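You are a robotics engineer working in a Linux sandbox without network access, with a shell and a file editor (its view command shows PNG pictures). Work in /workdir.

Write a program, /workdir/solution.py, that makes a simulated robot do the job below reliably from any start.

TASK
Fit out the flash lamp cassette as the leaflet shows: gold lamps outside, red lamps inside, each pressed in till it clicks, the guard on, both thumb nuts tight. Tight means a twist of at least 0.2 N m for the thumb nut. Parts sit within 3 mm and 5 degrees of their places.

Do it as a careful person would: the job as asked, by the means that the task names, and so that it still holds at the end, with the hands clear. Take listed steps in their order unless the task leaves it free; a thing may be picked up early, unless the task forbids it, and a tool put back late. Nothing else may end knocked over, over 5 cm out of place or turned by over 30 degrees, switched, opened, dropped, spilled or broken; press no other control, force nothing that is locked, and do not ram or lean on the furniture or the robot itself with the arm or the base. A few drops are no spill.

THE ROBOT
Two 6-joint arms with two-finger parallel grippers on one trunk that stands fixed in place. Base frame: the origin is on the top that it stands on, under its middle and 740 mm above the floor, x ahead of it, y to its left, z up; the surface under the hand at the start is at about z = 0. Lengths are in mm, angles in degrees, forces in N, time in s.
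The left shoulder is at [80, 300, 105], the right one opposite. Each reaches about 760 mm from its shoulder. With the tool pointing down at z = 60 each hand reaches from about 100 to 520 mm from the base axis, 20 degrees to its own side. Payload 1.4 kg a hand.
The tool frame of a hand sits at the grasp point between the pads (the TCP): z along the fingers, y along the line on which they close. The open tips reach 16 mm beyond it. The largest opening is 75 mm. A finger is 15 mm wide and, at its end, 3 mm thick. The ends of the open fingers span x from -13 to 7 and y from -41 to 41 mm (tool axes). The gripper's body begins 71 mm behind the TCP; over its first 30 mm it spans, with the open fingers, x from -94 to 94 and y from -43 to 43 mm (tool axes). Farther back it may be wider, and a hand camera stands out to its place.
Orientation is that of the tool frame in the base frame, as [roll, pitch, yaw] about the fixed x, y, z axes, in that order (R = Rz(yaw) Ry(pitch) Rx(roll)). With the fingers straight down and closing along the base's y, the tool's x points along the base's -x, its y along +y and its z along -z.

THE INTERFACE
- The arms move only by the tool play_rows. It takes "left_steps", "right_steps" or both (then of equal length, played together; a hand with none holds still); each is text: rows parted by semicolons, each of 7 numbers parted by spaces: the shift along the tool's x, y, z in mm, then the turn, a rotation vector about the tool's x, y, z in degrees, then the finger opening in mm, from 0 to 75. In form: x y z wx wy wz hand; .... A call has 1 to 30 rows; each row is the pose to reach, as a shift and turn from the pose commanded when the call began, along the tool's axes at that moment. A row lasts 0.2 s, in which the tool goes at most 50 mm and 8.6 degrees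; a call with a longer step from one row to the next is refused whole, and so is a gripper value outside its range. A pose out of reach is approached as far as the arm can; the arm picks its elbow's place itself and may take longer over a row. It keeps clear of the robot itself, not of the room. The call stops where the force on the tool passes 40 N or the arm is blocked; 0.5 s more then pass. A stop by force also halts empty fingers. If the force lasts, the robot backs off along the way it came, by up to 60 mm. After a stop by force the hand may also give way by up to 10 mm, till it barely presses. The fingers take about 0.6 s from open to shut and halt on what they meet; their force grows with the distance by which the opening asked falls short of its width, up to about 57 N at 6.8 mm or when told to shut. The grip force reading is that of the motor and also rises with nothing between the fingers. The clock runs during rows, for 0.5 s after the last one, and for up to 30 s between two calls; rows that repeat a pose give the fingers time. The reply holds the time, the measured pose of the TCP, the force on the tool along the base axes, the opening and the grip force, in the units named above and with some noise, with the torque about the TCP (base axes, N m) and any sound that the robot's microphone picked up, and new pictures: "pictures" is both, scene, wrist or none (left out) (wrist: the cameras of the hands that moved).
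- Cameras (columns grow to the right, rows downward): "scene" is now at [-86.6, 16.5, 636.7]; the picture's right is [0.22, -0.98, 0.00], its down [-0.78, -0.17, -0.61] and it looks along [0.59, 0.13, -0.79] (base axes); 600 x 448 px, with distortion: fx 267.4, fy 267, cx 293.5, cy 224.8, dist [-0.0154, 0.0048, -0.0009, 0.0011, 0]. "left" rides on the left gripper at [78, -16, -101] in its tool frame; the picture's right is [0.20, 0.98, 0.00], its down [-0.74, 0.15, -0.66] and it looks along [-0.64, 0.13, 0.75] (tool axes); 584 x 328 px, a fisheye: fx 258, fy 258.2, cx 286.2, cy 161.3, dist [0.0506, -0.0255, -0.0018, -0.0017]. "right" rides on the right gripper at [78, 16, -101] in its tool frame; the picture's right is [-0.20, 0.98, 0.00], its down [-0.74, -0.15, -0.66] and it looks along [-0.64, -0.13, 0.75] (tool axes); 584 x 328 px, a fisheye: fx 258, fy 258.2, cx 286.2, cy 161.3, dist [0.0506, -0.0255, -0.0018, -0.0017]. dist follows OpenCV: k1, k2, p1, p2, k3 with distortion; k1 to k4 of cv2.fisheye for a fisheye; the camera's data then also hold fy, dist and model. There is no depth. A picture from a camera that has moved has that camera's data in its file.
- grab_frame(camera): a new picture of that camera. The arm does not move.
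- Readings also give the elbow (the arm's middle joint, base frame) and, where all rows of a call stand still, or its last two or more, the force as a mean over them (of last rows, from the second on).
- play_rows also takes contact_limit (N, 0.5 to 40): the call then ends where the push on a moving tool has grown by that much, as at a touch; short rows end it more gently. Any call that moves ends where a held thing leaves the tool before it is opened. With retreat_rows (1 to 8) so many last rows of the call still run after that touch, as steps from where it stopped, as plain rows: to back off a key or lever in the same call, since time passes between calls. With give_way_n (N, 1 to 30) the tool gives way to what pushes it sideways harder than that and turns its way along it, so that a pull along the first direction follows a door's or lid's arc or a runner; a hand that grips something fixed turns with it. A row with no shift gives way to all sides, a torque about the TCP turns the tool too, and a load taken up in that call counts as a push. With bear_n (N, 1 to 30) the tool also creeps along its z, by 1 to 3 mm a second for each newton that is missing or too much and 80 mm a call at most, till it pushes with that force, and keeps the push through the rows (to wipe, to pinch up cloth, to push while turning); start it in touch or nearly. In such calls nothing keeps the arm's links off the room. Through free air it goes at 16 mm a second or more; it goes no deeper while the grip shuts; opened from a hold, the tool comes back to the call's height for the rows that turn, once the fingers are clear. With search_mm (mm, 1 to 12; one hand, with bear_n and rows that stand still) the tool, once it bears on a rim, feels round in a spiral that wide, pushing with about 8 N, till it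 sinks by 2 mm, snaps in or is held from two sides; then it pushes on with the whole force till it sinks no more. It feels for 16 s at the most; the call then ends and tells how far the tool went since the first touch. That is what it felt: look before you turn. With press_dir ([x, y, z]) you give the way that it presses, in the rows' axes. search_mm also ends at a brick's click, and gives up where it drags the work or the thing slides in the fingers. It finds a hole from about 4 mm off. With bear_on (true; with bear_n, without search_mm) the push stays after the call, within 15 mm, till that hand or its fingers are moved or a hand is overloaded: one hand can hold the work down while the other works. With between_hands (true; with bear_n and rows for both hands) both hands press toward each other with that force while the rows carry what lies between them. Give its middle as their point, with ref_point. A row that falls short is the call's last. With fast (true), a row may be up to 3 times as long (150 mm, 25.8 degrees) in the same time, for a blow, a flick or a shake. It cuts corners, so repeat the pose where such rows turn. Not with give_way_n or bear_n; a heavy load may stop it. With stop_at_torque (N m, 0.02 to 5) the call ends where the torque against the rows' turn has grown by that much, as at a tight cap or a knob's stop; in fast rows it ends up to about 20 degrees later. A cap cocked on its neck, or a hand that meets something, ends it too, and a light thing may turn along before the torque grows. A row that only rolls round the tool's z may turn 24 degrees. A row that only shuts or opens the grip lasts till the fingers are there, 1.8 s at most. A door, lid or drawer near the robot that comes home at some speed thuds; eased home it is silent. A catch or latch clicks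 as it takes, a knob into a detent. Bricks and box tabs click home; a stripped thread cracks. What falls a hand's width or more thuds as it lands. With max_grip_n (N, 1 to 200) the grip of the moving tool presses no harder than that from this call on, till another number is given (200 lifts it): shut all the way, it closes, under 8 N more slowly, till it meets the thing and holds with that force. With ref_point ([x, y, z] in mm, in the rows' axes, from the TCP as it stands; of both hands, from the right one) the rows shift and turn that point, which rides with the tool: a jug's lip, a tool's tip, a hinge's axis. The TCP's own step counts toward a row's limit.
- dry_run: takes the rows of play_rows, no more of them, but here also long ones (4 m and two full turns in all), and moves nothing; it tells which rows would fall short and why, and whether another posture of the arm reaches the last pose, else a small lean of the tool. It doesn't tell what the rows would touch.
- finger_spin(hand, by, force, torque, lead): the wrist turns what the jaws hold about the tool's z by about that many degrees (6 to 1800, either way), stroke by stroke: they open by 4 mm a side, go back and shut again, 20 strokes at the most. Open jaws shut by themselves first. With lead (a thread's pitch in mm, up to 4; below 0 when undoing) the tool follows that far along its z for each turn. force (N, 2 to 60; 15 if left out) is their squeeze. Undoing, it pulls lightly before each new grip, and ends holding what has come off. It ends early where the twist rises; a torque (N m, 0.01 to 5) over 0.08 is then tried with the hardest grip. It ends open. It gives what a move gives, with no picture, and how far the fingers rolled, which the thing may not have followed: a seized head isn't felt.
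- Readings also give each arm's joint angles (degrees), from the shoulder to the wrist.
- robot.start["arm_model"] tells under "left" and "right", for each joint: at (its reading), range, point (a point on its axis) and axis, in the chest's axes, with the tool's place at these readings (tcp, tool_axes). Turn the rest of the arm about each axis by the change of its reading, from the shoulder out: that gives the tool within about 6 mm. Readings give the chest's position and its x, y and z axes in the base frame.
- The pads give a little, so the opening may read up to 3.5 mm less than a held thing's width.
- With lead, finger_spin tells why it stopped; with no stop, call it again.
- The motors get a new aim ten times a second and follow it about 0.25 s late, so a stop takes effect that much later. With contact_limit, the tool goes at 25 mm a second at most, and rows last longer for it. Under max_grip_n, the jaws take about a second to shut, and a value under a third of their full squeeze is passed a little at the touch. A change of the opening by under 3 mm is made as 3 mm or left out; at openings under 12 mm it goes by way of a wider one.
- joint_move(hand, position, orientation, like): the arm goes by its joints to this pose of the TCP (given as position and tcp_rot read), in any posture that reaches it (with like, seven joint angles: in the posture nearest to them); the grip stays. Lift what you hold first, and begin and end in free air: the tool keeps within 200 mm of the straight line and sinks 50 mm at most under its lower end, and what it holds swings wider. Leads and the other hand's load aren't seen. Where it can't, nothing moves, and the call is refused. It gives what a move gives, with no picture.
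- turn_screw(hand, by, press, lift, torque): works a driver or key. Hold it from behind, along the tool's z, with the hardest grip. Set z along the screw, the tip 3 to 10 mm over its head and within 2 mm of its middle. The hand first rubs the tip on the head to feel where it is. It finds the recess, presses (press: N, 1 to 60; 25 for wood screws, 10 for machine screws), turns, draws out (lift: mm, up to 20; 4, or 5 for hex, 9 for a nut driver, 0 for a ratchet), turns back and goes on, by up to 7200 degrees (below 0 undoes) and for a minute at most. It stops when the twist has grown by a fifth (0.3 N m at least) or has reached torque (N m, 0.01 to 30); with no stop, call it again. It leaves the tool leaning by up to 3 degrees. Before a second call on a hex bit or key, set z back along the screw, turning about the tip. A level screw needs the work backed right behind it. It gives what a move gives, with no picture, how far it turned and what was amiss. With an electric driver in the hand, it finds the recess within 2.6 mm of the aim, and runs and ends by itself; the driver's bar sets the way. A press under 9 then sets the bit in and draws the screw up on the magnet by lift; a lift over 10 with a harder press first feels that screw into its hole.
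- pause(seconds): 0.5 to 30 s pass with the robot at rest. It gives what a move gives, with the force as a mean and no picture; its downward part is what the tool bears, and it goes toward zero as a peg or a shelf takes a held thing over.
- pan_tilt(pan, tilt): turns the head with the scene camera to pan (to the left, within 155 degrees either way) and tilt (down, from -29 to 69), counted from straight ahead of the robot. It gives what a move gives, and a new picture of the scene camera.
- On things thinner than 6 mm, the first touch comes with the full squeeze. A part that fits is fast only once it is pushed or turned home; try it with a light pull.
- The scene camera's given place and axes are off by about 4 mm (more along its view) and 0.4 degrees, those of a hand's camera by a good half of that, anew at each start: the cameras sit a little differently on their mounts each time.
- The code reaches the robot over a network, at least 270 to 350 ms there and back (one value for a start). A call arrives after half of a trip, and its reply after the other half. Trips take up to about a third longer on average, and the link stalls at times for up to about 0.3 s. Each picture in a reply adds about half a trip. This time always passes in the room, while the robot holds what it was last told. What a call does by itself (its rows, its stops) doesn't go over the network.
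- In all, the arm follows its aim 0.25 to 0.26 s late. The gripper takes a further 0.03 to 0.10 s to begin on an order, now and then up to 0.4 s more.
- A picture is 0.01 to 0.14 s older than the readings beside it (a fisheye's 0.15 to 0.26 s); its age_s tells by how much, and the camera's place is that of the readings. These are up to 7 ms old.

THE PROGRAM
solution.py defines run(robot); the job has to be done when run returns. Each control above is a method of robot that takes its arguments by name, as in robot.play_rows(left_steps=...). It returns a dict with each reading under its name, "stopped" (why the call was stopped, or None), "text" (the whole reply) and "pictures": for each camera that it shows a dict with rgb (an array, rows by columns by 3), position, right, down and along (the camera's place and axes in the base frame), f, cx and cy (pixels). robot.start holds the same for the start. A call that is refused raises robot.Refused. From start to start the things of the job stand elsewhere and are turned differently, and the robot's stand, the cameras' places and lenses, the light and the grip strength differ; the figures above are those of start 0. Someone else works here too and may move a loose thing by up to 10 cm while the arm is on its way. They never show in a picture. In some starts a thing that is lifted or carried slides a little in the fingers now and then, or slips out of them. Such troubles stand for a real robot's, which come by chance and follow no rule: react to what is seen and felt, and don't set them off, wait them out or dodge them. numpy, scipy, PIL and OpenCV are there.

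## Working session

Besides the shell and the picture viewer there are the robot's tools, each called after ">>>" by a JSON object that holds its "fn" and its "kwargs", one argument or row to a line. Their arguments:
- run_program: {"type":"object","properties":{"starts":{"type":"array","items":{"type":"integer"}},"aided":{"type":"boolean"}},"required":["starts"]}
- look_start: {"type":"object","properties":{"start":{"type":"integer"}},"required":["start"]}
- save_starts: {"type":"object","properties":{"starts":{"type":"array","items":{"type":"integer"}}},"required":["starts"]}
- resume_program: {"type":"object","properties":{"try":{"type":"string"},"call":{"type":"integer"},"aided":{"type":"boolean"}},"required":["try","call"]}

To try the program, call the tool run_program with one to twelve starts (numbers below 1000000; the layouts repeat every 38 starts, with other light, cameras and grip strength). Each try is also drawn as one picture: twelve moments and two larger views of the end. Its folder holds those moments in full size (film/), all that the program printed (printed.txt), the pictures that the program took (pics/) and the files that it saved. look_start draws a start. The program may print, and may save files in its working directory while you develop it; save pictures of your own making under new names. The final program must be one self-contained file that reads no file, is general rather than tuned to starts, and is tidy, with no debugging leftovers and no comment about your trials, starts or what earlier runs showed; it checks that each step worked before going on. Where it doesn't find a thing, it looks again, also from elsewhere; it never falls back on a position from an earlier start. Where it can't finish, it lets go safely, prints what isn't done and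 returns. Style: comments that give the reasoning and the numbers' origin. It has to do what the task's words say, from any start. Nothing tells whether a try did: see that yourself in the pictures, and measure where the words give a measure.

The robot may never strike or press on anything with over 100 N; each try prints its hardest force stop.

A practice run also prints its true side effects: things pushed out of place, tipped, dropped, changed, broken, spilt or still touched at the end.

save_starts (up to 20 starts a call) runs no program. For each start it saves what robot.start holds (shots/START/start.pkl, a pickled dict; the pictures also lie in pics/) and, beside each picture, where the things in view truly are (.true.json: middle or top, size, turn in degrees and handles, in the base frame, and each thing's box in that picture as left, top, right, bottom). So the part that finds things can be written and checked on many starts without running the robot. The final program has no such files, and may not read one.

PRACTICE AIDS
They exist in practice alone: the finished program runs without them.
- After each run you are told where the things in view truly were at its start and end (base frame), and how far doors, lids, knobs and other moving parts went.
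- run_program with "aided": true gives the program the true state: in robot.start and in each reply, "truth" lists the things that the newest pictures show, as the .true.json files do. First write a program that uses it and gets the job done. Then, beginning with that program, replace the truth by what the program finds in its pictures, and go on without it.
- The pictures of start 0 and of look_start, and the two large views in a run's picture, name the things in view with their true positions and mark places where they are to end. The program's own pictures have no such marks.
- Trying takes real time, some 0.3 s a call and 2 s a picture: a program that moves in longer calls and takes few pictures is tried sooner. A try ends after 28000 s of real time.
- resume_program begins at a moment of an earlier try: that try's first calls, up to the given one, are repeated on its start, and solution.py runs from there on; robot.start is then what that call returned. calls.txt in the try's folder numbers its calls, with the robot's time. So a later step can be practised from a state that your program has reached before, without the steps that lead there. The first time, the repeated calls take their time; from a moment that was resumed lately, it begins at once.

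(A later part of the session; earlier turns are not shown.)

```bash
cd /workdir && cat src/a_* src/b_* src/c_*
```

```text
"""Fit out the flash lamp cassette: red lamps, gold lamps, guard, thumb nuts.

The arms' readings are some degrees off, while the parts have about a millimetre
of play. So every picture is matched, edge by edge, with 3-D models of the parts,
and one Kalman filter learns from these matches both where the parts are and how
each arm errs. A part is steered home with it and its seat in the same picture.

Units: mm, degrees, N. A pose is a 4 x 4 matrix. A "read" pose is one as the
motors tell it; all others are true poses in the base frame.
"""
import itertools
import re
from collections import namedtuple

import cv2
import numpy as np
from scipy.ndimage import map_coordinates
from scipy.spatial import ConvexHull
from scipy.spatial.transform import Rotation


class Trouble(Exception):
    """A step did not work; the text says what was seen or felt."""


# ---------------------------------------------------------------- geometry
# These helpers take single values as well as stacks of them.

X, Y, Z = np.eye(3)


def turn(vector):
    """Rotation matrix of a rotation vector in degrees."""
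    vector = np.asarray(vector, float)
    flat = Rotation.from_rotvec(vector.reshape(-1, 3), degrees=True).as_matrix()
    return flat.reshape(vector.shape + (3,))


def pose(place=(0, 0, 0), rotation=np.eye(3)):
    place, rotation = np.asarray(place, float), np.asarray(rotation, float)
    out = np.zeros(np.broadcast_shapes(place.shape[:-1], rotation.shape[:-2]) + (4, 4))
    out[..., :3, :3], out[..., :3, 3], out[..., 3, 3] = rotation, place, 1
    return out


def flat_pose(x, y, z, yaw):
    return pose([x, y, z], turn(Z * yaw))


def inverse(frame):
    return np.linalg.inv(frame)


def carry(frame, points):
    """Points (n x 3) given in a frame, seen from outside that frame."""
    return points @ np.swapaxes(frame[..., :3, :3], -1, -2) + frame[..., None, :3, 3]


def nudge(six):
    """Pose from a shift and a rotation vector."""
    six = np.asarray(six, float)
    return pose(six[..., :3], turn(six[..., 3:]))


def gap(start, end):
    """Shift and rotation vector that lead from one pose to another, in the first one's axes."""
    step = inverse(start) @ end
    vector = Rotation.from_matrix(step[..., :3, :3].reshape(-1, 3, 3)).as_rotvec(degrees=True)
    return np.concatenate([step[..., :3, 3], vector.reshape(step.shape[:-2] + (3,))], -1)


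def apart(one, other):
    """The level distance between two poses."""
    return length((one - other)[..., :2, 3])


def about(point, vector):
    """The motion that turns the world by a rotation vector about a point."""
    return pose(point, turn(vector)) @ pose(-np.asarray(point, float))


def raised(frame, height):
    return pose(np.multiply.outer(height, Z)) @ frame


def hand_pose(place, yaw, pitch=0.0, roll=0.0):
    """Fingers down and the camera looking toward `yaw`; then the tips swung that way by
    `pitch` and to the left by `roll`."""
    swing = turn(np.multiply.outer(yaw, Z)) @ turn(np.multiply.outer(roll, X)) @ turn(np.multiply.outer(pitch, -Y))
    return pose(place, swing @ np.diag([-1.0, 1, -1]))


def heading(vector):
    return np.degrees(np.arctan2(vector[..., 1], vector[..., 0]))


def length(vector):
    return np.linalg.norm(vector, axis=-1)


def unit(vector):
    return vector / (length(vector)[..., None] + 1e-9)


def ramp(value, zero, one):
    return np.clip((value - zero) / (one - zero), 0, 1)


def grid(*axes):
    return np.array(list(itertools.product(*axes)), float)


# ---------------------------------------------------------------- the parts' shapes
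# Sizes were measured from the hand cameras' pictures. In every part's own frame
# x runs along the lamps and z is up; z = 0 is its underside, for a lamp its axis.

SLOT_PITCH = 38.0
SEAT_Z = 24.0           # axis of a lamp that has clicked in
BAR_TOP = 40.0          # the blue end bars, on which the guard lies
STUD_X, STUD_TOP = 125.0, 54.0
LAMP_HALF, CAP_X, CAP_HALF_WIDTH, CAP_HALF_HEIGHT, TUBE_RADIUS = 108.0, 88.0, 8.0, 9.0, 5.5
STRIP_TOP, HANDLE_HALF, HANDLE_TOP = 4.0, 7.0, 20.0
NUT_RADIUS, NUT_TOP, COLLAR_TOP = 13.4, 18.0, 7.0
TIP = 16.5              # the shut fingers reach this far beyond the TCP
ENDS = (-1, 1)


def box(xs, ys, zs, round_off=0.0):
    """Corners of a box, or points on one with rounded edges."""
    if not round_off:
        return grid(xs, ys, zs)
    core = grid(*[(min(span) + round_off, max(span) - round_off) for span in (xs, ys, zs)])
    ball = grid(*[(-1, 0, 1)] * 3)
    return (core[:, None] + round_off * unit(ball)).reshape(-1, 3)


def drum(radius, zs, x=0.0, sides=20):
    angles = np.linspace(0, 2 * np.pi, sides, endpoint=False)
    return np.array([(x + radius * np.cos(a), radius * np.sin(a), z) for a in angles for z in zs])


class Shape:
    """Convex pieces as (colour class, points). The outlines of the sharp ones are sought in
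    the pictures; the rough ones only hide other pieces or lie behind them."""

    def __init__(self, sharp, rough=()):
        self.colours = np.array([colour for colour, _ in (*sharp, *rough)])
        self.pieces = [points for _, points in (*sharp, *rough)]
        planes, edges = [], []
        for number, points in enumerate(self.pieces):
            hull = ConvexHull(points)
            planes.append(np.unique(hull.equations.round(5), axis=0))
            for face, neighbours in enumerate(hull.neighbors if number < len(sharp) else ()):
                for other in neighbours[neighbours > face]:
                    normals = hull.equations[[face, other], :3]
                    if normals[0] @ normals[1] < 0.9999:
                        ends = np.intersect1d(hull.simplices[face], hull.simplices[other])
                        edges.append([*points[ends], *normals, [number] * 3])
        self.first_plane = np.cumsum([0] + [len(p) for p in planes[:-1]])
        self.planes = np.concatenate(planes)
        self.edges = np.array(edges).reshape(-1, 5, 3)

    def outline(self, eye, spacing):
        """Points on the pieces' outlines as seen from the eye, `spacing` radians apart,
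        with the outward direction and the piece's number at each."""
        start, end, one, two, piece = self.edges.transpose(1, 0, 2)
        on_rim = ((eye - start) * one).sum(1) * ((eye - start) * two).sum(1) < 0
        sight = (start + end) / 2 - eye
        seen_length = on_rim * length(np.cross(end - start, sight)) / length(sight) ** 2
        marks = np.cumsum(seen_length)
        steps = np.arange(spacing / 2, marks[-1], spacing)
        edge = np.searchsorted(marks, steps)
        along = (start - end)[edge]
        points = end[edge] + along * ((marks[edge] - steps) / seen_length[edge])[:, None]
        outward = unit(np.cross(along, points - eye))
        outward *= np.sign((outward * (one + two)[edge]).sum(1))[:, None]
        return points, outward, piece[edge, 0].astype(int)

    def hit(self, eye, points):
        """What the rays from the eye through the points meet first: how far on
        (1 is at the point, inf is nothing) and its colour class."""
        slope = (points - eye).astype(np.float32) @ self.planes[:, :3].T.astype(np.float32)
        slope[np.abs(slope) < 1e-6] = 1e-6
        cross = -(self.planes @ np.append(eye, 1)).astype(np.float32) / slope
        enter = np.maximum.reduceat(np.where(slope < 0, cross, 0), self.first_plane, axis=1)
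        leave = np.minimum.reduceat(np.where(slope > 0, cross, np.inf), self.first_plane, axis=1)
        depth = np.where(leave > enter, enter, np.inf)
        return depth.min(1), self.colours[depth.argmin(1)]


def cassette_shape():
    section = [(8.7, 15.0), (10.9, 15.0), (8.7, 22.0), (9.5, 24.8), (11.7, 28.3)]    # a flared brass leaf
    sharp, rough = [], [box((-135, 135), (-103, 103), (0, 9))]
    for end in ENDS:
        bar = box((115.4 * end, 134.6 * end), (-103.8, 103.8), (0, BAR_TOP - 0.2), 2.3)
        bar[bar[:, 2] < 9.2, 2] = 9.2       # below this lies the grey base
        sharp.append(("blue", bar))
        rough.append(drum(3, (BAR_TOP, STUD_TOP), STUD_X * end, 8))
        rough.append(box((-115, 115), (102 * end, 104 * end), (0, 30)))
        for y in SLOT_PITCH * np.arange(-2, 3):
            rough.append(box((86 * end, 114 * end), (y - 12, y + 12), (0, 15)))
            rough.append(box((109 * end, 114 * end), (y - 11, y + 11), (0, 26)))
            for side in ENDS:
                leaf = [(x * end, y + out * side, z) for x in (90.2, 106.2) for out, z in section]
                sharp.append(("gold", np.array(leaf)))
    return Shape(sharp, [("pale", points) for points in rough])


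def lamp_shape(colour):
    tube = drum(TUBE_RADIUS, (-CAP_X, CAP_X), sides=16)[:, ::-1]
    # Of a ceramic cap only the lit top stands out, up to the middle of its rounded edges.
    top = np.concatenate([box((CAP_X, LAMP_HALF), (-7.2, 7.2), [CAP_HALF_HEIGHT]),
                          box((CAP_X + 2, LAMP_HALF - 2), (-7.8, 7.8), [CAP_HALF_HEIGHT - 0.9])])
    caps = [box((CAP_X * end, LAMP_HALF * end), (-CAP_HALF_WIDTH, CAP_HALF_WIDTH),
                (-CAP_HALF_HEIGHT, CAP_HALF_HEIGHT - 1)) for end in ENDS]
    return Shape([(colour, tube)] + [("cream", top * (end, 1, 1)) for end in ENDS], [("pale", cap) for cap in caps])


def guard_shape():
    sharp = [("dark", box((-HANDLE_HALF, HANDLE_HALF), (-98, 98), (STRIP_TOP, HANDLE_TOP), 2.3))]
    rough = [("pale", box((-115, 115), (y - 1, y + 1), (1, 3))) for y in SLOT_PITCH * np.arange(-2.5, 3)]
    for end in ENDS:
        # Only a strip's top looks pale: its polished sides mirror the table.
        sharp.append(("pale", box((115 * end, 135.2 * end), (-98, 98), (STRIP_TOP - 0.1, STRIP_TOP))))
        rough.append(("table", box((115.2 * end, 134.8 * end), (-97.8, 97.8), (0, STRIP_TOP - 0.2))))
        sharp.append(("hole", drum(3.9, (STRIP_TOP, STRIP_TOP + 0.1), STUD_X * end, 12)))
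        rough.append(("pale", box((60 * end - 1, 60 * end + 1), (-96, 96), (3, 5))))
    return Shape(sharp, rough)


def nut_shape():
    chamfer = 1.5
    head = np.concatenate([drum(NUT_RADIUS, (COLLAR_TOP + chamfer, NUT_TOP - chamfer), sides=36),
                           drum(NUT_RADIUS - chamfer, (COLLAR_TOP, NUT_TOP), sides=36)])
    return Shape([("dark", head)], [("gold", drum(6, (0, COLLAR_TOP), sides=10))])


def finger_tips(opening):
    """The corners of the fingers' ends, which are 15 mm wide and 3 mm thick, in the tool's axes."""
    return grid((-7.5, 7.5), (-opening / 2 - 3, opening / 2 + 3), [TIP])


def finger_shape(side):
    """One finger, in the tool's axes, with its inner face at y = 0. Its tip is exact, to
    find the camera's place by; the rest, and the gripper's body, only mask the picture."""
    def slab(*levels):
        return np.concatenate([grid((back, front), (inner * side, outer * side), [z])
                               for z, back, front, inner, outer in levels])
    return Shape([("dark", slab((15.5, -4.5, 6, 0, 2.75), (-8.5, -25.75, 5.5, 0, 7.5)))],
                 [("dark", slab((-8.5, -26, 6, 0, 8), (-30, -46, 6, 1.4, 17))),
                  ("dark", slab((-30, -46, 6, 1.4, 17), (-50, -62, 7, 2.8, 29), (-75, -94, 7, 4.5, 30))),
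                  ("dark", slab((-69, -94, 8, -60, 30), (-110, -94, 8, -60, 30)))])


SHAPES = {"cassette": cassette_shape(), "red": lamp_shape("red"), "gold": lamp_shape("gold"),
          "guard": guard_shape(), "nut": nut_shape()}
FINGERS = {side: finger_shape(side) for side in ENDS}


# ---------------------------------------------------------------- pictures

TABLE_RGB = np.array([80.0, 100.0, 89.0])   # the green top in a camera without a cast


class View:
    """One picture: its lens, its colour classes and, as a function of the filter's
    state, the camera's pose. `masks` are (shape, pose in the camera's axes) of the hand."""

    def __init__(self, picture, camera, state, masks=(), table=TABLE_RGB):
        self.camera, self.masks = camera, masks
        self.rgb = picture["rgb"].astype(np.float32)
        self.focal = np.array([picture["f"], picture["fy"]])
        self.middle = np.array([picture["cx"], picture["cy"]])
        self.dist, self.fisheye = picture["dist"], picture["model"] == "fisheye"
        self.usable = self._usable_pixels()
        self.table = self._table_colour(camera(state), table)
        self.classes = self._classes(cv2.GaussianBlur(self.rgb, (0, 0), 0.6) * TABLE_RGB / self.table)

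    def pixels(self, points):
        """Picture positions of points given in the camera's axes (OpenCV's two lens models)."""
        side, depth, k = points[..., :2], points[..., 2], self.dist
        if self.fisheye:
            angle = np.arctan2(length(side), depth)
            a2 = np.minimum(angle, 1.4) ** 2
            spot = unit(side) * (angle * (1 + a2 * (k[0] + a2 * (k[1] + a2 * (k[2] + a2 * k[3])))))[..., None]
        else:
            spot = np.clip(side / np.maximum(depth, 1)[..., None], -2, 2)
            r2 = (spot ** 2).sum(-1, keepdims=True)
            skew = np.array([k[3], k[2]])
            spot = spot * (1 + r2 * (k[0] + r2 * (k[1] + r2 * k[4])) + 2 * (spot @ skew)[..., None]) + r2 * skew
        return spot * self.focal + self.middle

    @staticmethod
    def sample(image, pixels):
        return map_coordinates(image, [pixels[..., 1], pixels[..., 0]], order=1)

    def _usable_pixels(self):
        """All but the rim, the fisheye's black corners and what the hand covers."""
        rows, columns = np.indices(self.rgb.shape[:2])
        usable = np.zeros(rows.shape, np.float32)
        usable[3:-3, 3:-3] = 1
        if self.fisheye:
            usable[np.hypot(columns - self.middle[0], rows - self.middle[1]) > 280] = 0
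        for shape, frame in self.masks:
            for points in shape.pieces:
                # Straight edges bend in a fisheye, so their middles are projected too.
                middles = ((points[:, None] + points) / 2).reshape(-1, 3)
                outline = cv2.convexHull(self.pixels(carry(frame, middles)).round().astype(np.int32))
                cv2.fillConvexPoly(usable, outline, 0)
        return usable

    def _table_colour(self, camera, otherwise):
        """Cast and exposure differ, so the greenish pixels that fall on the table set the white."""
        spots = self.pixels(carry(inverse(camera), grid(range(100, 620, 12), range(-450, 560, 12), [0])))
        spots = spots[self.sample(self.usable, spots) > 0.5].astype(int)
        colours = cv2.blur(self.rgb, (5, 5))[spots[:, 1], spots[:, 0]] + 1
        red, green, blue = np.log(colours).T
        excess = green - (red + blue) / 2       # 0.16 on the table under any cast, near 0 on grey
        on_table = (excess > 0.11) & (excess < 0.3) & (np.abs(red - blue) < 0.6) & (colours[:, 1] > 50)
        return np.median(colours[on_table], axis=0) if on_table.sum() > 100 else otherwise

    @staticmethod
    def _classes(rgb):
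        """How well each pixel fits each colour class, from 0 to 1. The limits lie between the
        parts' colours: log(G/R), log(G/B) is (0.2, 0.1) on the table, (-1.5, -0.1) on a red
        lamp, (-0.3, 1.2) on brass or a gold lamp, (0.6, -0.6) on a bar and about 0 on grey."""
        red, green, blue = np.moveaxis(np.log(rgb + 8), -1, 0)
        level = rgb.mean(-1) / TABLE_RGB.mean()
        out = {"blue": ramp(blue - red, 0.35, 0.8) * ramp(blue - green, 0.05, 0.3),
               "gold": ramp(green - blue, 0.2, 0.6) * ramp(red - green, 0.9, 0.6) * ramp(red - blue, 0.1, 0.4),
               "red": ramp(red - green, 0.1, 0.6) * ramp(green - blue, 0.6, 0.3)}
        plain = 1 - np.maximum.reduce(list(out.values()))
        out["table"] = plain * ramp(green - red, 0.07, 0.15) * ramp(level, 0.4, 0.55) * ramp(level, 1.8, 1.5)
        # Darkness goes on beyond 1, so that a black part still stands out from its shadow.
        out["dark"] = plain * np.maximum(2 * np.log(0.85 / (level + 0.01)), 0) * (1 - out["table"])
        out["pale"] = plain * ramp(level, 0.6, 0.9) * (1 - out["table"])
        out["hole"] = 1 - out["pale"]
        # A cap's top is brighter than all round it but the reflector, and 0.11 yellower than that.
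        out["cream"] = plain * np.maximum(6 * (np.minimum(red, green) - blue) + 1.5 * np.log(level + 0.01), 0)
        return out

    def edges(self, spots, outward, colours, reach):
        """Seek where each spot's colour class ends, within its reach in pixels along its outward
        direction. Gives the distances and which of them were found."""
        most = np.ceil(reach.max(initial=1))
        steps = np.arange(-most - 1.5, most + 1.6, 0.5)
        lines = spots[:, None] + outward[:, None] * steps[:, None]
        profile = np.zeros(lines.shape[:2])
        for colour in set(colours):
            profile[colours == colour] = self.sample(self.classes[colour], lines[colours == colour])
        away = np.abs(steps[3:-3]) / reach[:, None]
        drop = (profile[:, :-6] - profile[:, 6:]) * (away <= 1)
        best = (drop - 0.2 * away).argmax(1)
        distance = steps[3:-3][best]
        # To a fraction of a pixel, the edge is where the colour is half way between its sides.
        across = np.arange(-2, 2.1, 0.5)
        for _ in range(2):
            lines = spots[:, None] + outward[:, None] * (distance[:, None] + across)[..., None]
            rgb = np.stack([self.sample(self.rgb[..., c], lines) for c in range(3)], -1)
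            rgb -= rgb[:, -1:]
            inner = np.clip((rgb * rgb[:, :1]).sum(2) / ((rgb[:, :1] ** 2).sum(2) + 1e-6), 0, 1)
            distance = distance + np.clip(0.25 * (inner[:, 1:] + inner[:, :-1]).sum(1) - 2, -1, 1)
        return distance, drop[np.arange(len(best)), best] > 0.4

    def plan_view(self, camera, xs, ys, z, colour):
        """A colour class laid on a level plane: 1 for it, -1 against it, 0 where unseen."""
        points = np.stack(np.broadcast_arrays(xs[:, None], ys[None], float(z)), -1)
        spots = self.pixels(carry(inverse(camera), points)).astype(np.float32)
        evidence = ((2 * np.minimum(self.classes[colour], 1) - 1) * self.usable).astype(np.float32)
        return cv2.remap(evidence, spots[..., 0], spots[..., 1], cv2.INTER_LINEAR)


def mirrored(xs, ys):
    return np.unique(np.concatenate([grid(xs, ys) * signs for signs in grid(ENDS, ENDS)]), axis=0)


def circle(radius, count):
    return drum(radius, [0], sides=count)[:, :2]


def lamp_pattern(colour):
    return [(0.35, colour, 1, mirrored(range(6, 84, 12), [0])),
            (0.30, "pale", 5, mirrored((93, 98, 103), [0])),
            (0.20, "table", 0, mirrored(range(10, 80, 20), [14])),
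            (0.15, "table", 0, mirrored([124], (0, 6)))]


# What a part looks like from above: (weight, colour class, height, spots). A weight below
# zero wants the class absent. The weights of a pattern add up to 1, a perfect score.
PATTERNS = {
    "red": lamp_pattern("red"),
    "gold": lamp_pattern("gold"),
    "cassette": [(0.30, "blue", 38, mirrored((119, 131), range(10, 80, 15))),
                 (0.20, "blue", 38, mirrored((119, 125, 131), (90, 99))),
                 (-0.15, "blue", 38, mirrored((119, 125, 131), (112, 120))),
                 (-0.15, "blue", 42, mirrored((108, 142), range(10, 100, 20))),
                 (-0.20, "table", 20, mirrored(range(10, 80, 20), range(10, 100, 20)))],
    "guard": [(0.30, "dark", 15, mirrored([0], range(6, 95, 11))),
              (0.35, "pale", 1, mirrored((119, 131), range(10, 95, 14))),
              (0.20, "table", 1, mirrored((32, 85, 105), (0, 38, 76))),
              (0.15, "table", 1, np.concatenate([mirrored([143], range(10, 95, 28)), mirrored((0, 125), [112])]))],
    "guarded": [(0.25, "dark", 55, mirrored([0], range(6, 95, 11))),
                (0.25, "pale", 44, mirrored((119, 131), range(24, 95, 14))),
                (0.20, "red", 25, mirrored(range(40, 84, 12), (0, 38))),
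                (0.15, "gold", 25, mirrored(range(40, 84, 12), [76])),
                (0.15, "table", 0, np.concatenate([mirrored([175], range(10, 95, 28)), mirrored((0, 100), [140])]))],
    "nut": [(0.5, "dark", 14, np.concatenate([circle(5, 4), circle(10, 8)])),
            (0.5, "table", 14, circle(24, 16))],
    # The leaflet's frame is at the middle of its foot, with y toward the robot.
    "leaflet": [(0.35, "table", 0, grid(range(-200, 201, 25), [14])),
                (0.20, "table", 0, grid((-230, 230), (0, -20))),
                (-0.25, "table", 12, grid(range(-200, 201, 25), [-6])),
                (-0.20, "table", 40, grid((-195, 195), (-21, -30)))],
}


def search(view, camera, kind, level, low, high, count=1, step=3.0):
    """The best matches of a part's pattern between two corners, its frame at height `level`,
    as (score, pose), best first."""
    pattern = PATTERNS[kind]
    radius = max(length(spots).max() for *_, spots in pattern)
    rim = int(radius / step) + 1
    xs, ys = (np.arange(low[i] - rim * step, high[i] + rim * step, step) for i in (0, 1))
    layers = [view.plan_view(camera, xs, ys, level + z, colour) * (weight / len(spots))
              for weight, colour, z, spots in pattern]
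    rows, columns = len(xs) - 2 * rim, len(ys) - 2 * rim
    best, best_yaw = np.full((rows, columns), -1, np.float32), np.zeros((rows, columns))
    for yaw in [0] if kind == "nut" else np.arange(0, 180, 2.0):
        score = np.zeros_like(best)
        for layer, (*_, spots) in zip(layers, pattern):
            for i, j in (spots @ turn(Z * yaw)[:2, :2].T / step).round().astype(int) + rim:
                score += layer[i:i + rows, j:j + columns]
        best_yaw[score > best] = yaw
        best = np.maximum(best, score)
    found = []
    for _ in range(count):
        i, j = np.unravel_index(best.argmax(), best.shape)
        found.append((float(best[i, j]), flat_pose(xs[i + rim], ys[j + rim], level, best_yaw[i, j])))
        # Strike out the weaker matches of the same part: those centred on its outline.
        spots = grid(xs[rim:rim + rows], ys[rim:rim + columns], [level])
        near = np.abs(carry(inverse(found[-1][1]), spots)[:, :2]) < (max(radius, 24), 20)
        best[near.all(1).reshape(best.shape)] = -1
    return found
```

```bash
cd /workdir && cat src/d_* src/e_* src/f_* src/g_*
```

```text
# ---------------------------------------------------------------- an arm's geometry

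class Linkage:
    """One arm as robot.start["arm_model"] gives it: base turn, three parallel pitch joints,
    wrist yaw and roll. (The model's third joint is locked.)"""

    JOINTS = [0, 1, 3, 4, 5, 6]
    SQUARE = np.array([0.0, 0, 90, 0, 90, 0])    # upper arm upright, all beyond it level

    def __init__(self, start, side):
        model, chest = start["arm_model"][side], np.array(start["chest position"], float)
        self.limits, self.at, self.points, axes = (
            np.array(model[key], float)[self.JOINTS] for key in ("range", "at", "point", "axis"))
        self.limits[2, 0] = 28      # the elbow is straight at 14 degrees and hard to steer near that
        self.points, self.axes = self.points + chest, unit(axes)
        self.tool = pose(model["tcp"] + chest, Rotation.from_matrix(np.array(model["tool_axes"]).T).as_matrix())
        # Restate the model in the square posture, where all axes lie along the base frame's.
        points, axes = self.joint_lines(self.SQUARE)
        tool = self.forward(self.SQUARE)
        self.at, self.points, self.axes = self.SQUARE, points, axes.round()
        self.tool = pose(tool[:3, 3], tool[:3, :3].round())
        self.senses = self.axes.sum(1)      # the two arms count some of their joints in opposite ways
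        self.foot = points[0] * (1, 1, 0)
        self.points[:5, 1], self.points[4:, 2] = self.foot[1], points[3, 2]
        self.points[5], self.points[2, 0] = self.points[4], points[1, 0]
        self.shoulder, self.upper, self.fore, self.link = np.diff(
            [self.foot, *self.points[1:5]], axis=0)[:, ::2]
        self.hand = (self.tool[:3, 3] - self.points[4]) @ self.tool[:3, :3]

    def _motions(self, angles):
        motions = [np.eye(4)]
        for point, axis, angle in zip(self.points, self.axes, np.moveaxis(angles - self.at, -1, 0)):
            motions.append(motions[-1] @ about(point, np.multiply.outer(angle, axis)))
        return motions

    def forward(self, angles):
        return self._motions(angles)[-1] @ self.tool

    def joint_lines(self, angles):
        motions = np.array(self._motions(angles)[:6])
        return (carry(motions, self.points[:, None])[:, 0],
                (motions[:, :3, :3] @ self.axes[..., None])[..., 0])

    def solve(self, tool):
        """Joint angles for tool poses, elbow up; not numbers where out of reach."""
        axes = tool[..., :3, :3]
        wrist = tool[..., :3, 3] - axes @ self.hand - self.foot
        out = unit(wrist * (1, 1, 0))
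        fingers = axes[..., 2]
        swing = np.arcsin(np.clip((fingers * np.cross(Z, out)).sum(-1), -1, 1))
        dip = np.arctan2(-fingers[..., 2], (fingers * out).sum(-1))
        ahead = length(wrist[..., :2]) - self.link[0] * np.cos(dip) - self.shoulder[0]
        above = wrist[..., 2] + self.link[0] * np.sin(dip) - self.shoulder[1]
        span, upper, fore = np.hypot(ahead, above), length(self.upper), length(self.fore)
        with np.errstate(invalid="ignore"):
            shoulder = np.arctan2(ahead, above) - np.arccos((upper ** 2 + span ** 2 - fore ** 2) / (2 * upper * span))
            elbow = np.arccos((span ** 2 - upper ** 2 - fore ** 2) / (2 * upper * fore))
        elbow = elbow + np.arctan2(self.fore[1], self.fore[0]) - np.pi / 2
        back = out * np.sin(dip)[..., None] + np.multiply.outer(np.cos(dip), Z)
        roll = np.arctan2((axes[..., 1] * back).sum(-1), -(axes[..., 0] * back).sum(-1))
        angles = np.stack([np.radians(heading(out)), shoulder, elbow, dip - shoulder - elbow, swing, roll], -1)
        return self.SQUARE + np.degrees(angles) * self.senses

    def room(self, angles):
        """Degrees left to the nearest joint limit."""
        return np.nan_to_num(np.minimum(angles - self.limits[:, 0], self.limits[:, 1] - angles).min(-1), nan=-99)

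    def weight_torques(self, angles):
        """Rough torque of the links' weight about each joint in N m, to which the sag is proportional."""
        points, axes = self.joint_lines(angles)
        hand = carry(self.forward(angles), np.array([[-25, 0, -80]]))[0]
        masses = [(1, 1.4, points[1:3].mean(0)), (2, 1.0, points[2:4].mean(0)),
                  (3, 0.45, points[3:5].mean(0)), (4, 0.4, points[5]), (5, 0.75, hand)]
        return sum(np.where(np.arange(6) <= joint, (np.cross(at - points, -Z) * axes).sum(1), 0) * kg * 0.0098
                   for joint, kg, at in masses)


# ---------------------------------------------------------------- the filter

class Filter:
    """Mean and covariance of all that is estimated, in blocks of numbers."""

    def __init__(self):
        self.x, self.cov = np.zeros(0), np.zeros((0, 0))

    def add(self, spread, mean=0.0):
        block = slice(len(self.x), len(self.x) + len(spread))
        self.x = np.append(self.x, np.broadcast_to(mean, len(spread)))
        self.cov = np.pad(self.cov, (0, len(spread)))
        self.loosen(block, spread)
        return block

    def loosen(self, block, spread, keep=1.0):
        """Keep a share of what is known of a block, and add new doubt."""
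        self.x[block] *= keep
        self.cov[block] *= keep
        self.cov[:, block] *= keep
        self.cov[block, block] += np.diag(np.square(spread))

    def guesses(self, count):
        """The mean, and some other likely states."""
        values, vectors = np.linalg.eigh(self.cov)
        draws = np.random.default_rng(0).normal(size=(count, len(self.x)))
        return [self.x, *(self.x + draws @ (vectors * np.sqrt(np.abs(values))) @ vectors.T)]

    @staticmethod
    def linearise(function, x):
        """A pose that depends on the state, and how a change of the state nudges it."""
        poses = function(x + 0.01 * np.eye(len(x) + 1, len(x), -1))
        return poses[0], gap(poses[0], poses[1:]).T / 0.01

    def solve(self, x, rows, misses):
        """One Gauss-Newton step from x: the state that best fits the prior and
        misses + rows @ change = 0 (unit noise), and its covariance."""
        information = rows.T @ rows
        cov = self.cov @ np.linalg.inv(np.eye(len(x)) + information @ self.cov)
        return self.x + cov @ (information @ (x - self.x) - rows.T @ misses), (cov + cov.T) / 2

    def learn(self, function, noise):
        """Take in that a function of the state has been found to be zero."""
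        values = function(self.x + 0.01 * np.eye(len(self.x) + 1, len(self.x), -1)) / noise
        self.x, self.cov = self.solve(self.x, (values[None, 1:] - values[0]) / 0.01, values[:1])


class Thing:
    """A part and its estimated pose, on the table or riding on a holder (an arm or another part)."""

    def __init__(self, estimate, kind, shape=None):
        self.estimate, self.kind, self.shape = estimate, kind, shape or SHAPES[kind]
        self.block = estimate.add(np.zeros(6))
        self.frame = self.holder = self.pivot = None

    def put(self, frame, spread, holder=None, pivot=(0, 0, 0)):
        """Set its pose, in the holder's frame if it has one, and the doubt about that pose:
        shifts along its own axes and turns about the pivot."""
        self.frame, self.holder, self.pivot = frame, holder, np.array(pivot)
        self.estimate.loosen(self.block, spread, keep=0)

    def doubt(self, spread):
        self.estimate.loosen(self.block, spread)

    def local(self, x=None):
        change = nudge((self.estimate.x if x is None else x)[..., self.block])
        return self.frame @ pose(self.pivot) @ change @ pose(-self.pivot)

    def at(self, x=None):
        return self.holder.at(x) @ self.local(x) if self.holder else self.local(x)


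def visible_outline(view, thing, others, x):
    """The points of a thing's outline that the picture should show as colour edges:
    the points, their pixels, the outward directions there and the colour classes."""
    camera = view.camera(x)
    frame = inverse(camera) @ thing.at(x)
    eye = inverse(frame)[:3, 3]
    pixel = 1 / view.focal[0]
    points, outward, piece = thing.shape.outline(eye, 3 * pixel)
    outward = outward * (length(points - eye) * pixel)[:, None]     # now about a pixel long
    colours = thing.shape.colours[piece]
    probes = np.concatenate([points - 1.5 * outward, points + 2.5 * outward])
    depth, colour = thing.shape.hit(eye, probes)
    for other in others:
        into = inverse(other.at(x)) @ thing.at(x)
        other_depth, other_colour = other.shape.hit(carry(into, eye[None])[0], carry(into, probes))
        colour, depth = np.where(other_depth < depth, other_colour, colour), np.minimum(other_depth, depth)
    (inner, outer), outer_depth = np.split(colour, 2), depth[len(points):]
    seen = (inner == colours) & (outer_depth > 0.98) & ((outer != colours) | np.isinf(outer_depth))
    spots = view.pixels(carry(frame, points))
    across = unit(view.pixels(carry(frame, points + outward)) - spots)
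    # Seen at a slant, the outward direction is no longer square to the edge; make it so.
    along = unit(view.pixels(carry(frame, points + np.cross(unit(points - eye), outward))) - spots)
    across = unit(across - along * (across * along).sum(1, keepdims=True))
    if thing.kind != "finger":
        seen &= np.minimum(*(view.sample(view.usable, spots + 3 * side * across) for side in ENDS)) > 0.9
    return points[seen], spots[seen], across[seen], colours[seen]


def edge_rows(view, thing, points, across, x):
    """Where outline points fall in the picture at state x, and how a change of the state
    moves them across their edges."""
    frame, by_state = Filter.linearise(lambda s: inverse(view.camera(s)) @ thing.at(s), x)
    spots = view.pixels(carry(frame @ nudge(0.01 * np.eye(7, 6, -1)), points))
    return spots[0], ((spots[1:] - spots[0]) * across).sum(2).T / 0.01 @ by_state


# A state that fits a picture, and the share of each thing's outline that then lies on an edge.
Fit = namedtuple("Fit", "x cov shares")


def fit_outlines(estimate, view, things, scenery, hint=None):
    """Fit the things' outlines to a picture's edges; `scenery` may hide them. A `hint` is the first
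    thing's pose in the camera's axes as a search found it; the fit then starts from there."""
    x = estimate.x.copy()
    for _ in range(0 if hint is None else 3):
        frame, by_state = estimate.linearise(lambda s: inverse(view.camera(s)) @ things[0].at(s), x)
        doubt = np.array([2, 2, 8, 3, 3, 2])    # a search tells x, y and yaw better than the rest
        x = estimate.solve(x, by_state / doubt[:, None], gap(hint, frame) / doubt)[0]
    shares, cov = {}, estimate.cov
    for most in (10, 6, 3, 2) if hint is None else (14, 10, 10, 6, 3, 2):
        pairs = []
        for thing in things:
            others = [other for other in dict.fromkeys(things + scenery) if other is not thing and other.kind != "finger"]
            points, spots, across, colours = visible_outline(view, thing, others, x)
            rows = edge_rows(view, thing, points, across, x)[1]
            doubt = np.sqrt(np.maximum((rows @ estimate.cov * rows).sum(1), 0))
            distance, found = view.edges(spots, across, colours, np.minimum(2 + 2.5 * doubt, most))
            shares[thing] = (found & (np.abs(distance) < 1.2)).sum() / max(len(found), 12)
            targets = spots + across * distance[:, None]
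            pairs.append((thing, *(values[found] for values in (points, across, targets, colours))))
            thing.seen = (spots, across, colours, distance, found, points, shares[thing])  # DEV
        for _ in range(2):
            tables = []
            for thing, points, across, targets, colours in pairs:
                spots, rows = edge_rows(view, thing, points, across, x)
                misses = ((spots - targets) * across).sum(1)
                # Neighbouring points err alike: a thing's points count as 30 good to 0.5 pixels.
                # Far ones count less, as they may belong to some other edge.
                weight = 1 / (0.5 * np.sqrt(max(len(points) / 30, 1) * (1 + (3 * misses / most) ** 2)))
                table = np.column_stack([rows, misses]) * weight[:, None]
                # Blur and gloss swell or shrink all edges of one colour by some 0.4 pixels: discount that.
                for alike in (weight * (colours == colour) for colour in set(colours)):
                    common = (1 - 1 / np.sqrt(1 + 0.4 ** 2 * alike @ alike)) / (alike @ alike)
                    table -= common * np.outer(alike, alike @ table)
                tables.append(table)
            table = np.concatenate(tables)
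            x, cov = estimate.solve(x, table[:, :-1], table[:, -1])
    return Fit(x, cov, shares)


# ---------------------------------------------------------------- an arm

# The hand cameras' usual places in the tool's axes: shift and rotation vector.
MOUNTS = {"left": (78.27, -16.11, -100.57, -34.34, -27.97, 74.70),
          "right": (78.04, 16.29, -100.92, -29.51, -36.26, 96.82)}
SLACK = np.array([0.6, 0.6, 0.6, 0.15, 0.15, 0.15])     # what the error model leaves unexplained


class ArmErrors:
    """Where an arm's tool and camera truly are, given its readings."""

    def __init__(self, start, side, estimate):
        self.side, self.estimate, self.linkage = side, estimate, Linkage(start, side)
        self.offsets = estimate.add([3, 3, 3, 4, 3, 3])
        self.sag = estimate.add([0, 0.04, 0.05, 0.3, 0.3, 0], [0, 0.05, 0.05, 0.45, 0.45, 0])   # degrees per N m
        self.lash = estimate.add([0.06], -0.1)      # the base joint's link trails its motor
        self.stand = estimate.add([8, 4, 3, 0.6, 0.8, 0])
        self.mount = estimate.add([2, 2, 2, 0.25, 0.25, 0.25])
        self.slack = estimate.add(SLACK)
        self.fingers = [Thing(estimate, "finger", FINGERS[end]) for end in ENDS]
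        self.angles, self.table = None, TABLE_RGB

    def note(self, reply, command=None):
        """Take a reply's readings. The command tells which way the base joint is being drawn."""
        self.read = pose(reply[self.side + "_position"],
                         Rotation.from_euler("xyz", reply[self.side + "_tcp_rot"], degrees=True).as_matrix())
        self.width = reply[self.side + "_gripper_width"]
        angles = self.linkage.solve(self.read)
        lag = 0 if command is None else self.linkage.solve(command)[0] - angles[0]
        self.pull = np.clip(np.nan_to_num(lag) / 0.15, -1, 1)
        if self.angles is not None:
            keep = np.exp(-length(angles - self.angles) / 60)
            self.estimate.loosen(self.slack, SLACK * np.sqrt(1 - keep ** 2), keep)
        self.angles, self.torques = angles, self.linkage.weight_torques(angles)
        for end, finger in zip(ENDS, self.fingers):
            finger.put(pose(Y * end * self.width / 2), np.zeros(6), self)

    def _stand(self, x):
        return pose(self.linkage.foot) @ nudge(x[..., self.stand]) @ pose(-self.linkage.foot)

    def _joint_errors(self, x, torques):
        return x[..., self.offsets] + x[..., self.sag] * torques + x[..., self.lash] * self.pull * np.eye(6)[0]

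    def at(self, x=None, angles=None):
        """The tool's true pose now, or roughly what it would be at other joint readings."""
        x = self.estimate.x if x is None else x
        angles = self.angles if angles is None else angles
        tool = self.linkage.forward(angles + self._joint_errors(x, self.torques))
        return self._stand(x) @ tool @ nudge(x[..., self.slack])

    def foot(self):
        """Where the arm's column truly stands."""
        return self.linkage.foot + self.estimate.x[self.stand][:3]

    def tips_height(self, x=None):
        return carry(self.at(x), finger_tips(self.width))[..., 2].min(-1)

    def camera(self, x):
        return self.at(x) @ nudge(MOUNTS[self.side]) @ nudge(x[..., self.mount])

    def view(self, picture):
        x = self.estimate.x
        into_camera = inverse(self.camera(x))
        view = View(picture, self.camera, x, [(f.shape, into_camera @ f.at()) for f in self.fingers], self.table)
        self.table = view.table
        self.estimate.loosen(self.slack, SLACK / 4)
        return view


class Arm(ArmErrors):
    """Moves one arm to true poses."""

    ROW_MM, ROW_DEGREES, MOST_ROWS = 45.0, 8.0, 30      # a little inside play_rows' limits
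    STIFFNESS = np.array([1.4, 1.4, 1.4, 0.17, 0.17, 0.17])     # N m per degree, from force and joint readings

    def __init__(self, robot, side, estimate):
        super().__init__(robot.start, side, estimate)
        self.robot, self.opening = robot, 75.0
        self.note(robot.start)
        self.command, self.reply = self.read, robot.start
        self.load, self.taken_at, self.clicks = None, None, 0
        # The hand's corners in the tool's axes: those of the gripper's body and of the camera's case.
        self.body = np.concatenate([grid((-94, -45, 5), (-43, 43), [-71]),
                                    carry(nudge(MOUNTS[side]), grid((-21, 21), (-21, 21), (-23, 0)))])
        # Joint angles from which the base can turn freely, high over all that lies on the table.
        self.cruise = self.linkage.solve(hand_pose(self.linkage.foot + (300, 0, 135), 0, 10))

    def angles_for(self, tool):
        """The joint readings at which the tool truly is at this pose."""
        x = self.estimate.x
        angles = self.linkage.solve(inverse(self._stand(x)) @ tool)
        if np.isnan(angles).any():
            raise Trouble(f"a pose is out of the {self.side} arm's reach")
        angles -= x[self.offsets] + x[self.sag] * self.linkage.weight_torques(angles)
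        keep = np.exp(-length(angles - self.angles) / 60)
        finer = self.linkage.solve(self.linkage.forward(angles) @ inverse(nudge(keep * x[self.slack])))
        return np.where(np.isnan(finer).any(), angles, finer)

    def aim(self, tool):
        """The read pose to command for a true pose."""
        return self.linkage.forward(self.angles_for(tool))

    def room(self, tools):
        """Degrees left to the nearest limit at these poses. Both count: the controller's,
        which go by the readings, and the joints' hard stops, which do not."""
        x = self.estimate.x
        angles = self.linkage.solve(inverse(self._stand(x)) @ tools)
        return np.minimum(self.linkage.room(angles), self.linkage.room(angles - x[self.offsets]))

    def _rows(self, poses):
        return {self.side + "_steps": "; ".join(
            " ".join(f"{value:.2f}" for value in (*row, self.opening)) for row in gap(self.command, np.array(poses)))}

    def first_short(self, poses):
        """The number of the first read pose that the controller would not reach, or None."""
        short = re.search(r"fall short: row (\d+)", self.robot.dry_run(**self._rows(poses))["text"])
        return short and int(short[1]) - 1

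    def play(self, poses, opening=None, look=False, free=True, may_stop=False, **options):
        """Play read poses as rows, and give the last reply.

        Rows count from the commanded pose, which is not reported. While the tool is `free`,
        we take that pose to lie most of the way to the reading: then the next move also undoes
        most of this one's lag. In touch, that would only make it push harder each time."""
        self.opening = self.opening if opening is None else opening
        for first in range(0, len(poses), self.MOST_ROWS):
            part = poses[first:first + self.MOST_ROWS]
            last = first + self.MOST_ROWS >= len(poses)
            self.reply = self.robot.play_rows(
                pictures="wrist" if look and last else "none", **self._rows(part), **options)
            self.note(self.reply, part[-1])
            lag = gap(self.read, part[-1])
            short = "out of reach" in self.reply["text"] and (length(lag[:3]) > 10 or length(lag[3:]) > 4)
            mishap = self.reply["stopped"] or (free and short and "short of its goal")
            trust = 0.0 if mishap else 0.3 if last and free else 1.0
            self.command = self.read @ nudge(trust * lag)
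            self.clicks += "snap" in str(self.reply.get("heard"))
            trace(self, len(part), options)  # DEV
            if mishap:
                break
        if self.load and (self.width < self.load.width - 4 or "left the tool" in (self.reply["stopped"] or "")):
            part, self.load = self.load, None
            part.put(part.at(), np.zeros(6))
            part.fallen = True
            raise Trouble(f"the {part.name} has slipped out of the fingers")
        if mishap and not may_stop:
            raise Trouble(f"the {self.side} arm was {mishap}")
        return self.reply

    def rows_along(self, poses, speed):
        """Rows that follow a finely given path, as fast as allowed, easing in and out."""
        steps = gap(poses[:-1], poses[1:])
        cost = np.cumsum(np.maximum(length(steps[:, :3]) / self.ROW_MM, length(steps[:, 3:]) / self.ROW_DEGREES))
        pace = np.r_[0.5, np.ones(int(cost[-1] / speed)), 0.5]
        marks = np.cumsum(pace) / pace.sum() * cost[-1]
        places = np.interp(marks, np.r_[0, cost], np.arange(len(poses)))
        before = np.minimum(places.astype(int), len(steps) - 1)
        return list(poses[before] @ nudge(steps[before] * (places - before)[:, None]))

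    def arrive(self, rows, settle=False, **options):
        """Play rows and come to rest. Friction holds the joints up to half a degree short.
        To `settle`, a fading shake lets them creep to the command, to about 0.5 mm at the tool."""
        shake = 0.6 * np.linspace(1, 0.15, 8) * np.resize([1, -1], 8)
        shaken = self.linkage.forward(self.linkage.solve(rows[-1]) + np.outer(shake, [1, 1, -1, 1, 1, 1]))
        return self.play(rows + list(shaken) * settle + [rows[-1]] * 2, **options)

    def slide(self, tool, speed=0.5, **options):
        """Go in a straight line."""
        steps = np.linspace(0, 1, 12)[:, None] * gap(self.command, self.aim(tool))
        return self.arrive(self.rows_along(self.command @ nudge(steps), speed), **options)

    def joint_path(self, postures):
        postures = [self.angles, *postures]
        return np.concatenate([np.linspace(a, b, 25) for a, b in zip(postures, postures[1:])])

    def swing(self, postures, **options):
        """Go by the joints through the postures."""
        poses = self.linkage.forward(self.joint_path(postures))
        poses[0] = self.command
        return self.arrive(self.rows_along(poses, 1.0), **options)

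    def stay(self, rows=3, **options):
        return self.play([self.command] * rows, free=False, **options)

    def push(self, touch, start, end, **options):
        """Go from one downward force to another. `touch` is the command that barely touches.

        Each joint is a spring, so each is wound by its share of the force. A command that only went
        deeper would bend the soft wrist and pry sideways; this one also unwinds to a known pose."""
        angles = self.linkage.solve(touch)
        points, axes = self.linkage.joint_lines(angles)
        levers = (np.cross(touch[:3, 3] - points, -Z) * axes).sum(1) / 1000
        forces = np.linspace(start, end, int(abs(end - start) / 4) + 2)[1:]
        rows = self.linkage.forward(angles + np.outer(forces, levers / self.STIFFNESS))
        return self.arrive(list(rows), free=False, **options)

    def twist(self):
        """The torque in N m against a clockwise turn. It is taken about the tool's z, where the
        roll joint alone bears it: the other joints' friction would swamp it."""
        return -float(np.array(self.reply[self.side + "_torque"]) @ self.read[:3, 2])

    def picture(self):
        """The hand camera's view, from the last reply if that has one."""
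        pictures = self.reply.get("pictures") or {}
        if self.side not in pictures:
            pictures = self.robot.grab_frame(camera=self.side)["pictures"]
        return self.view(pictures[self.side])
```

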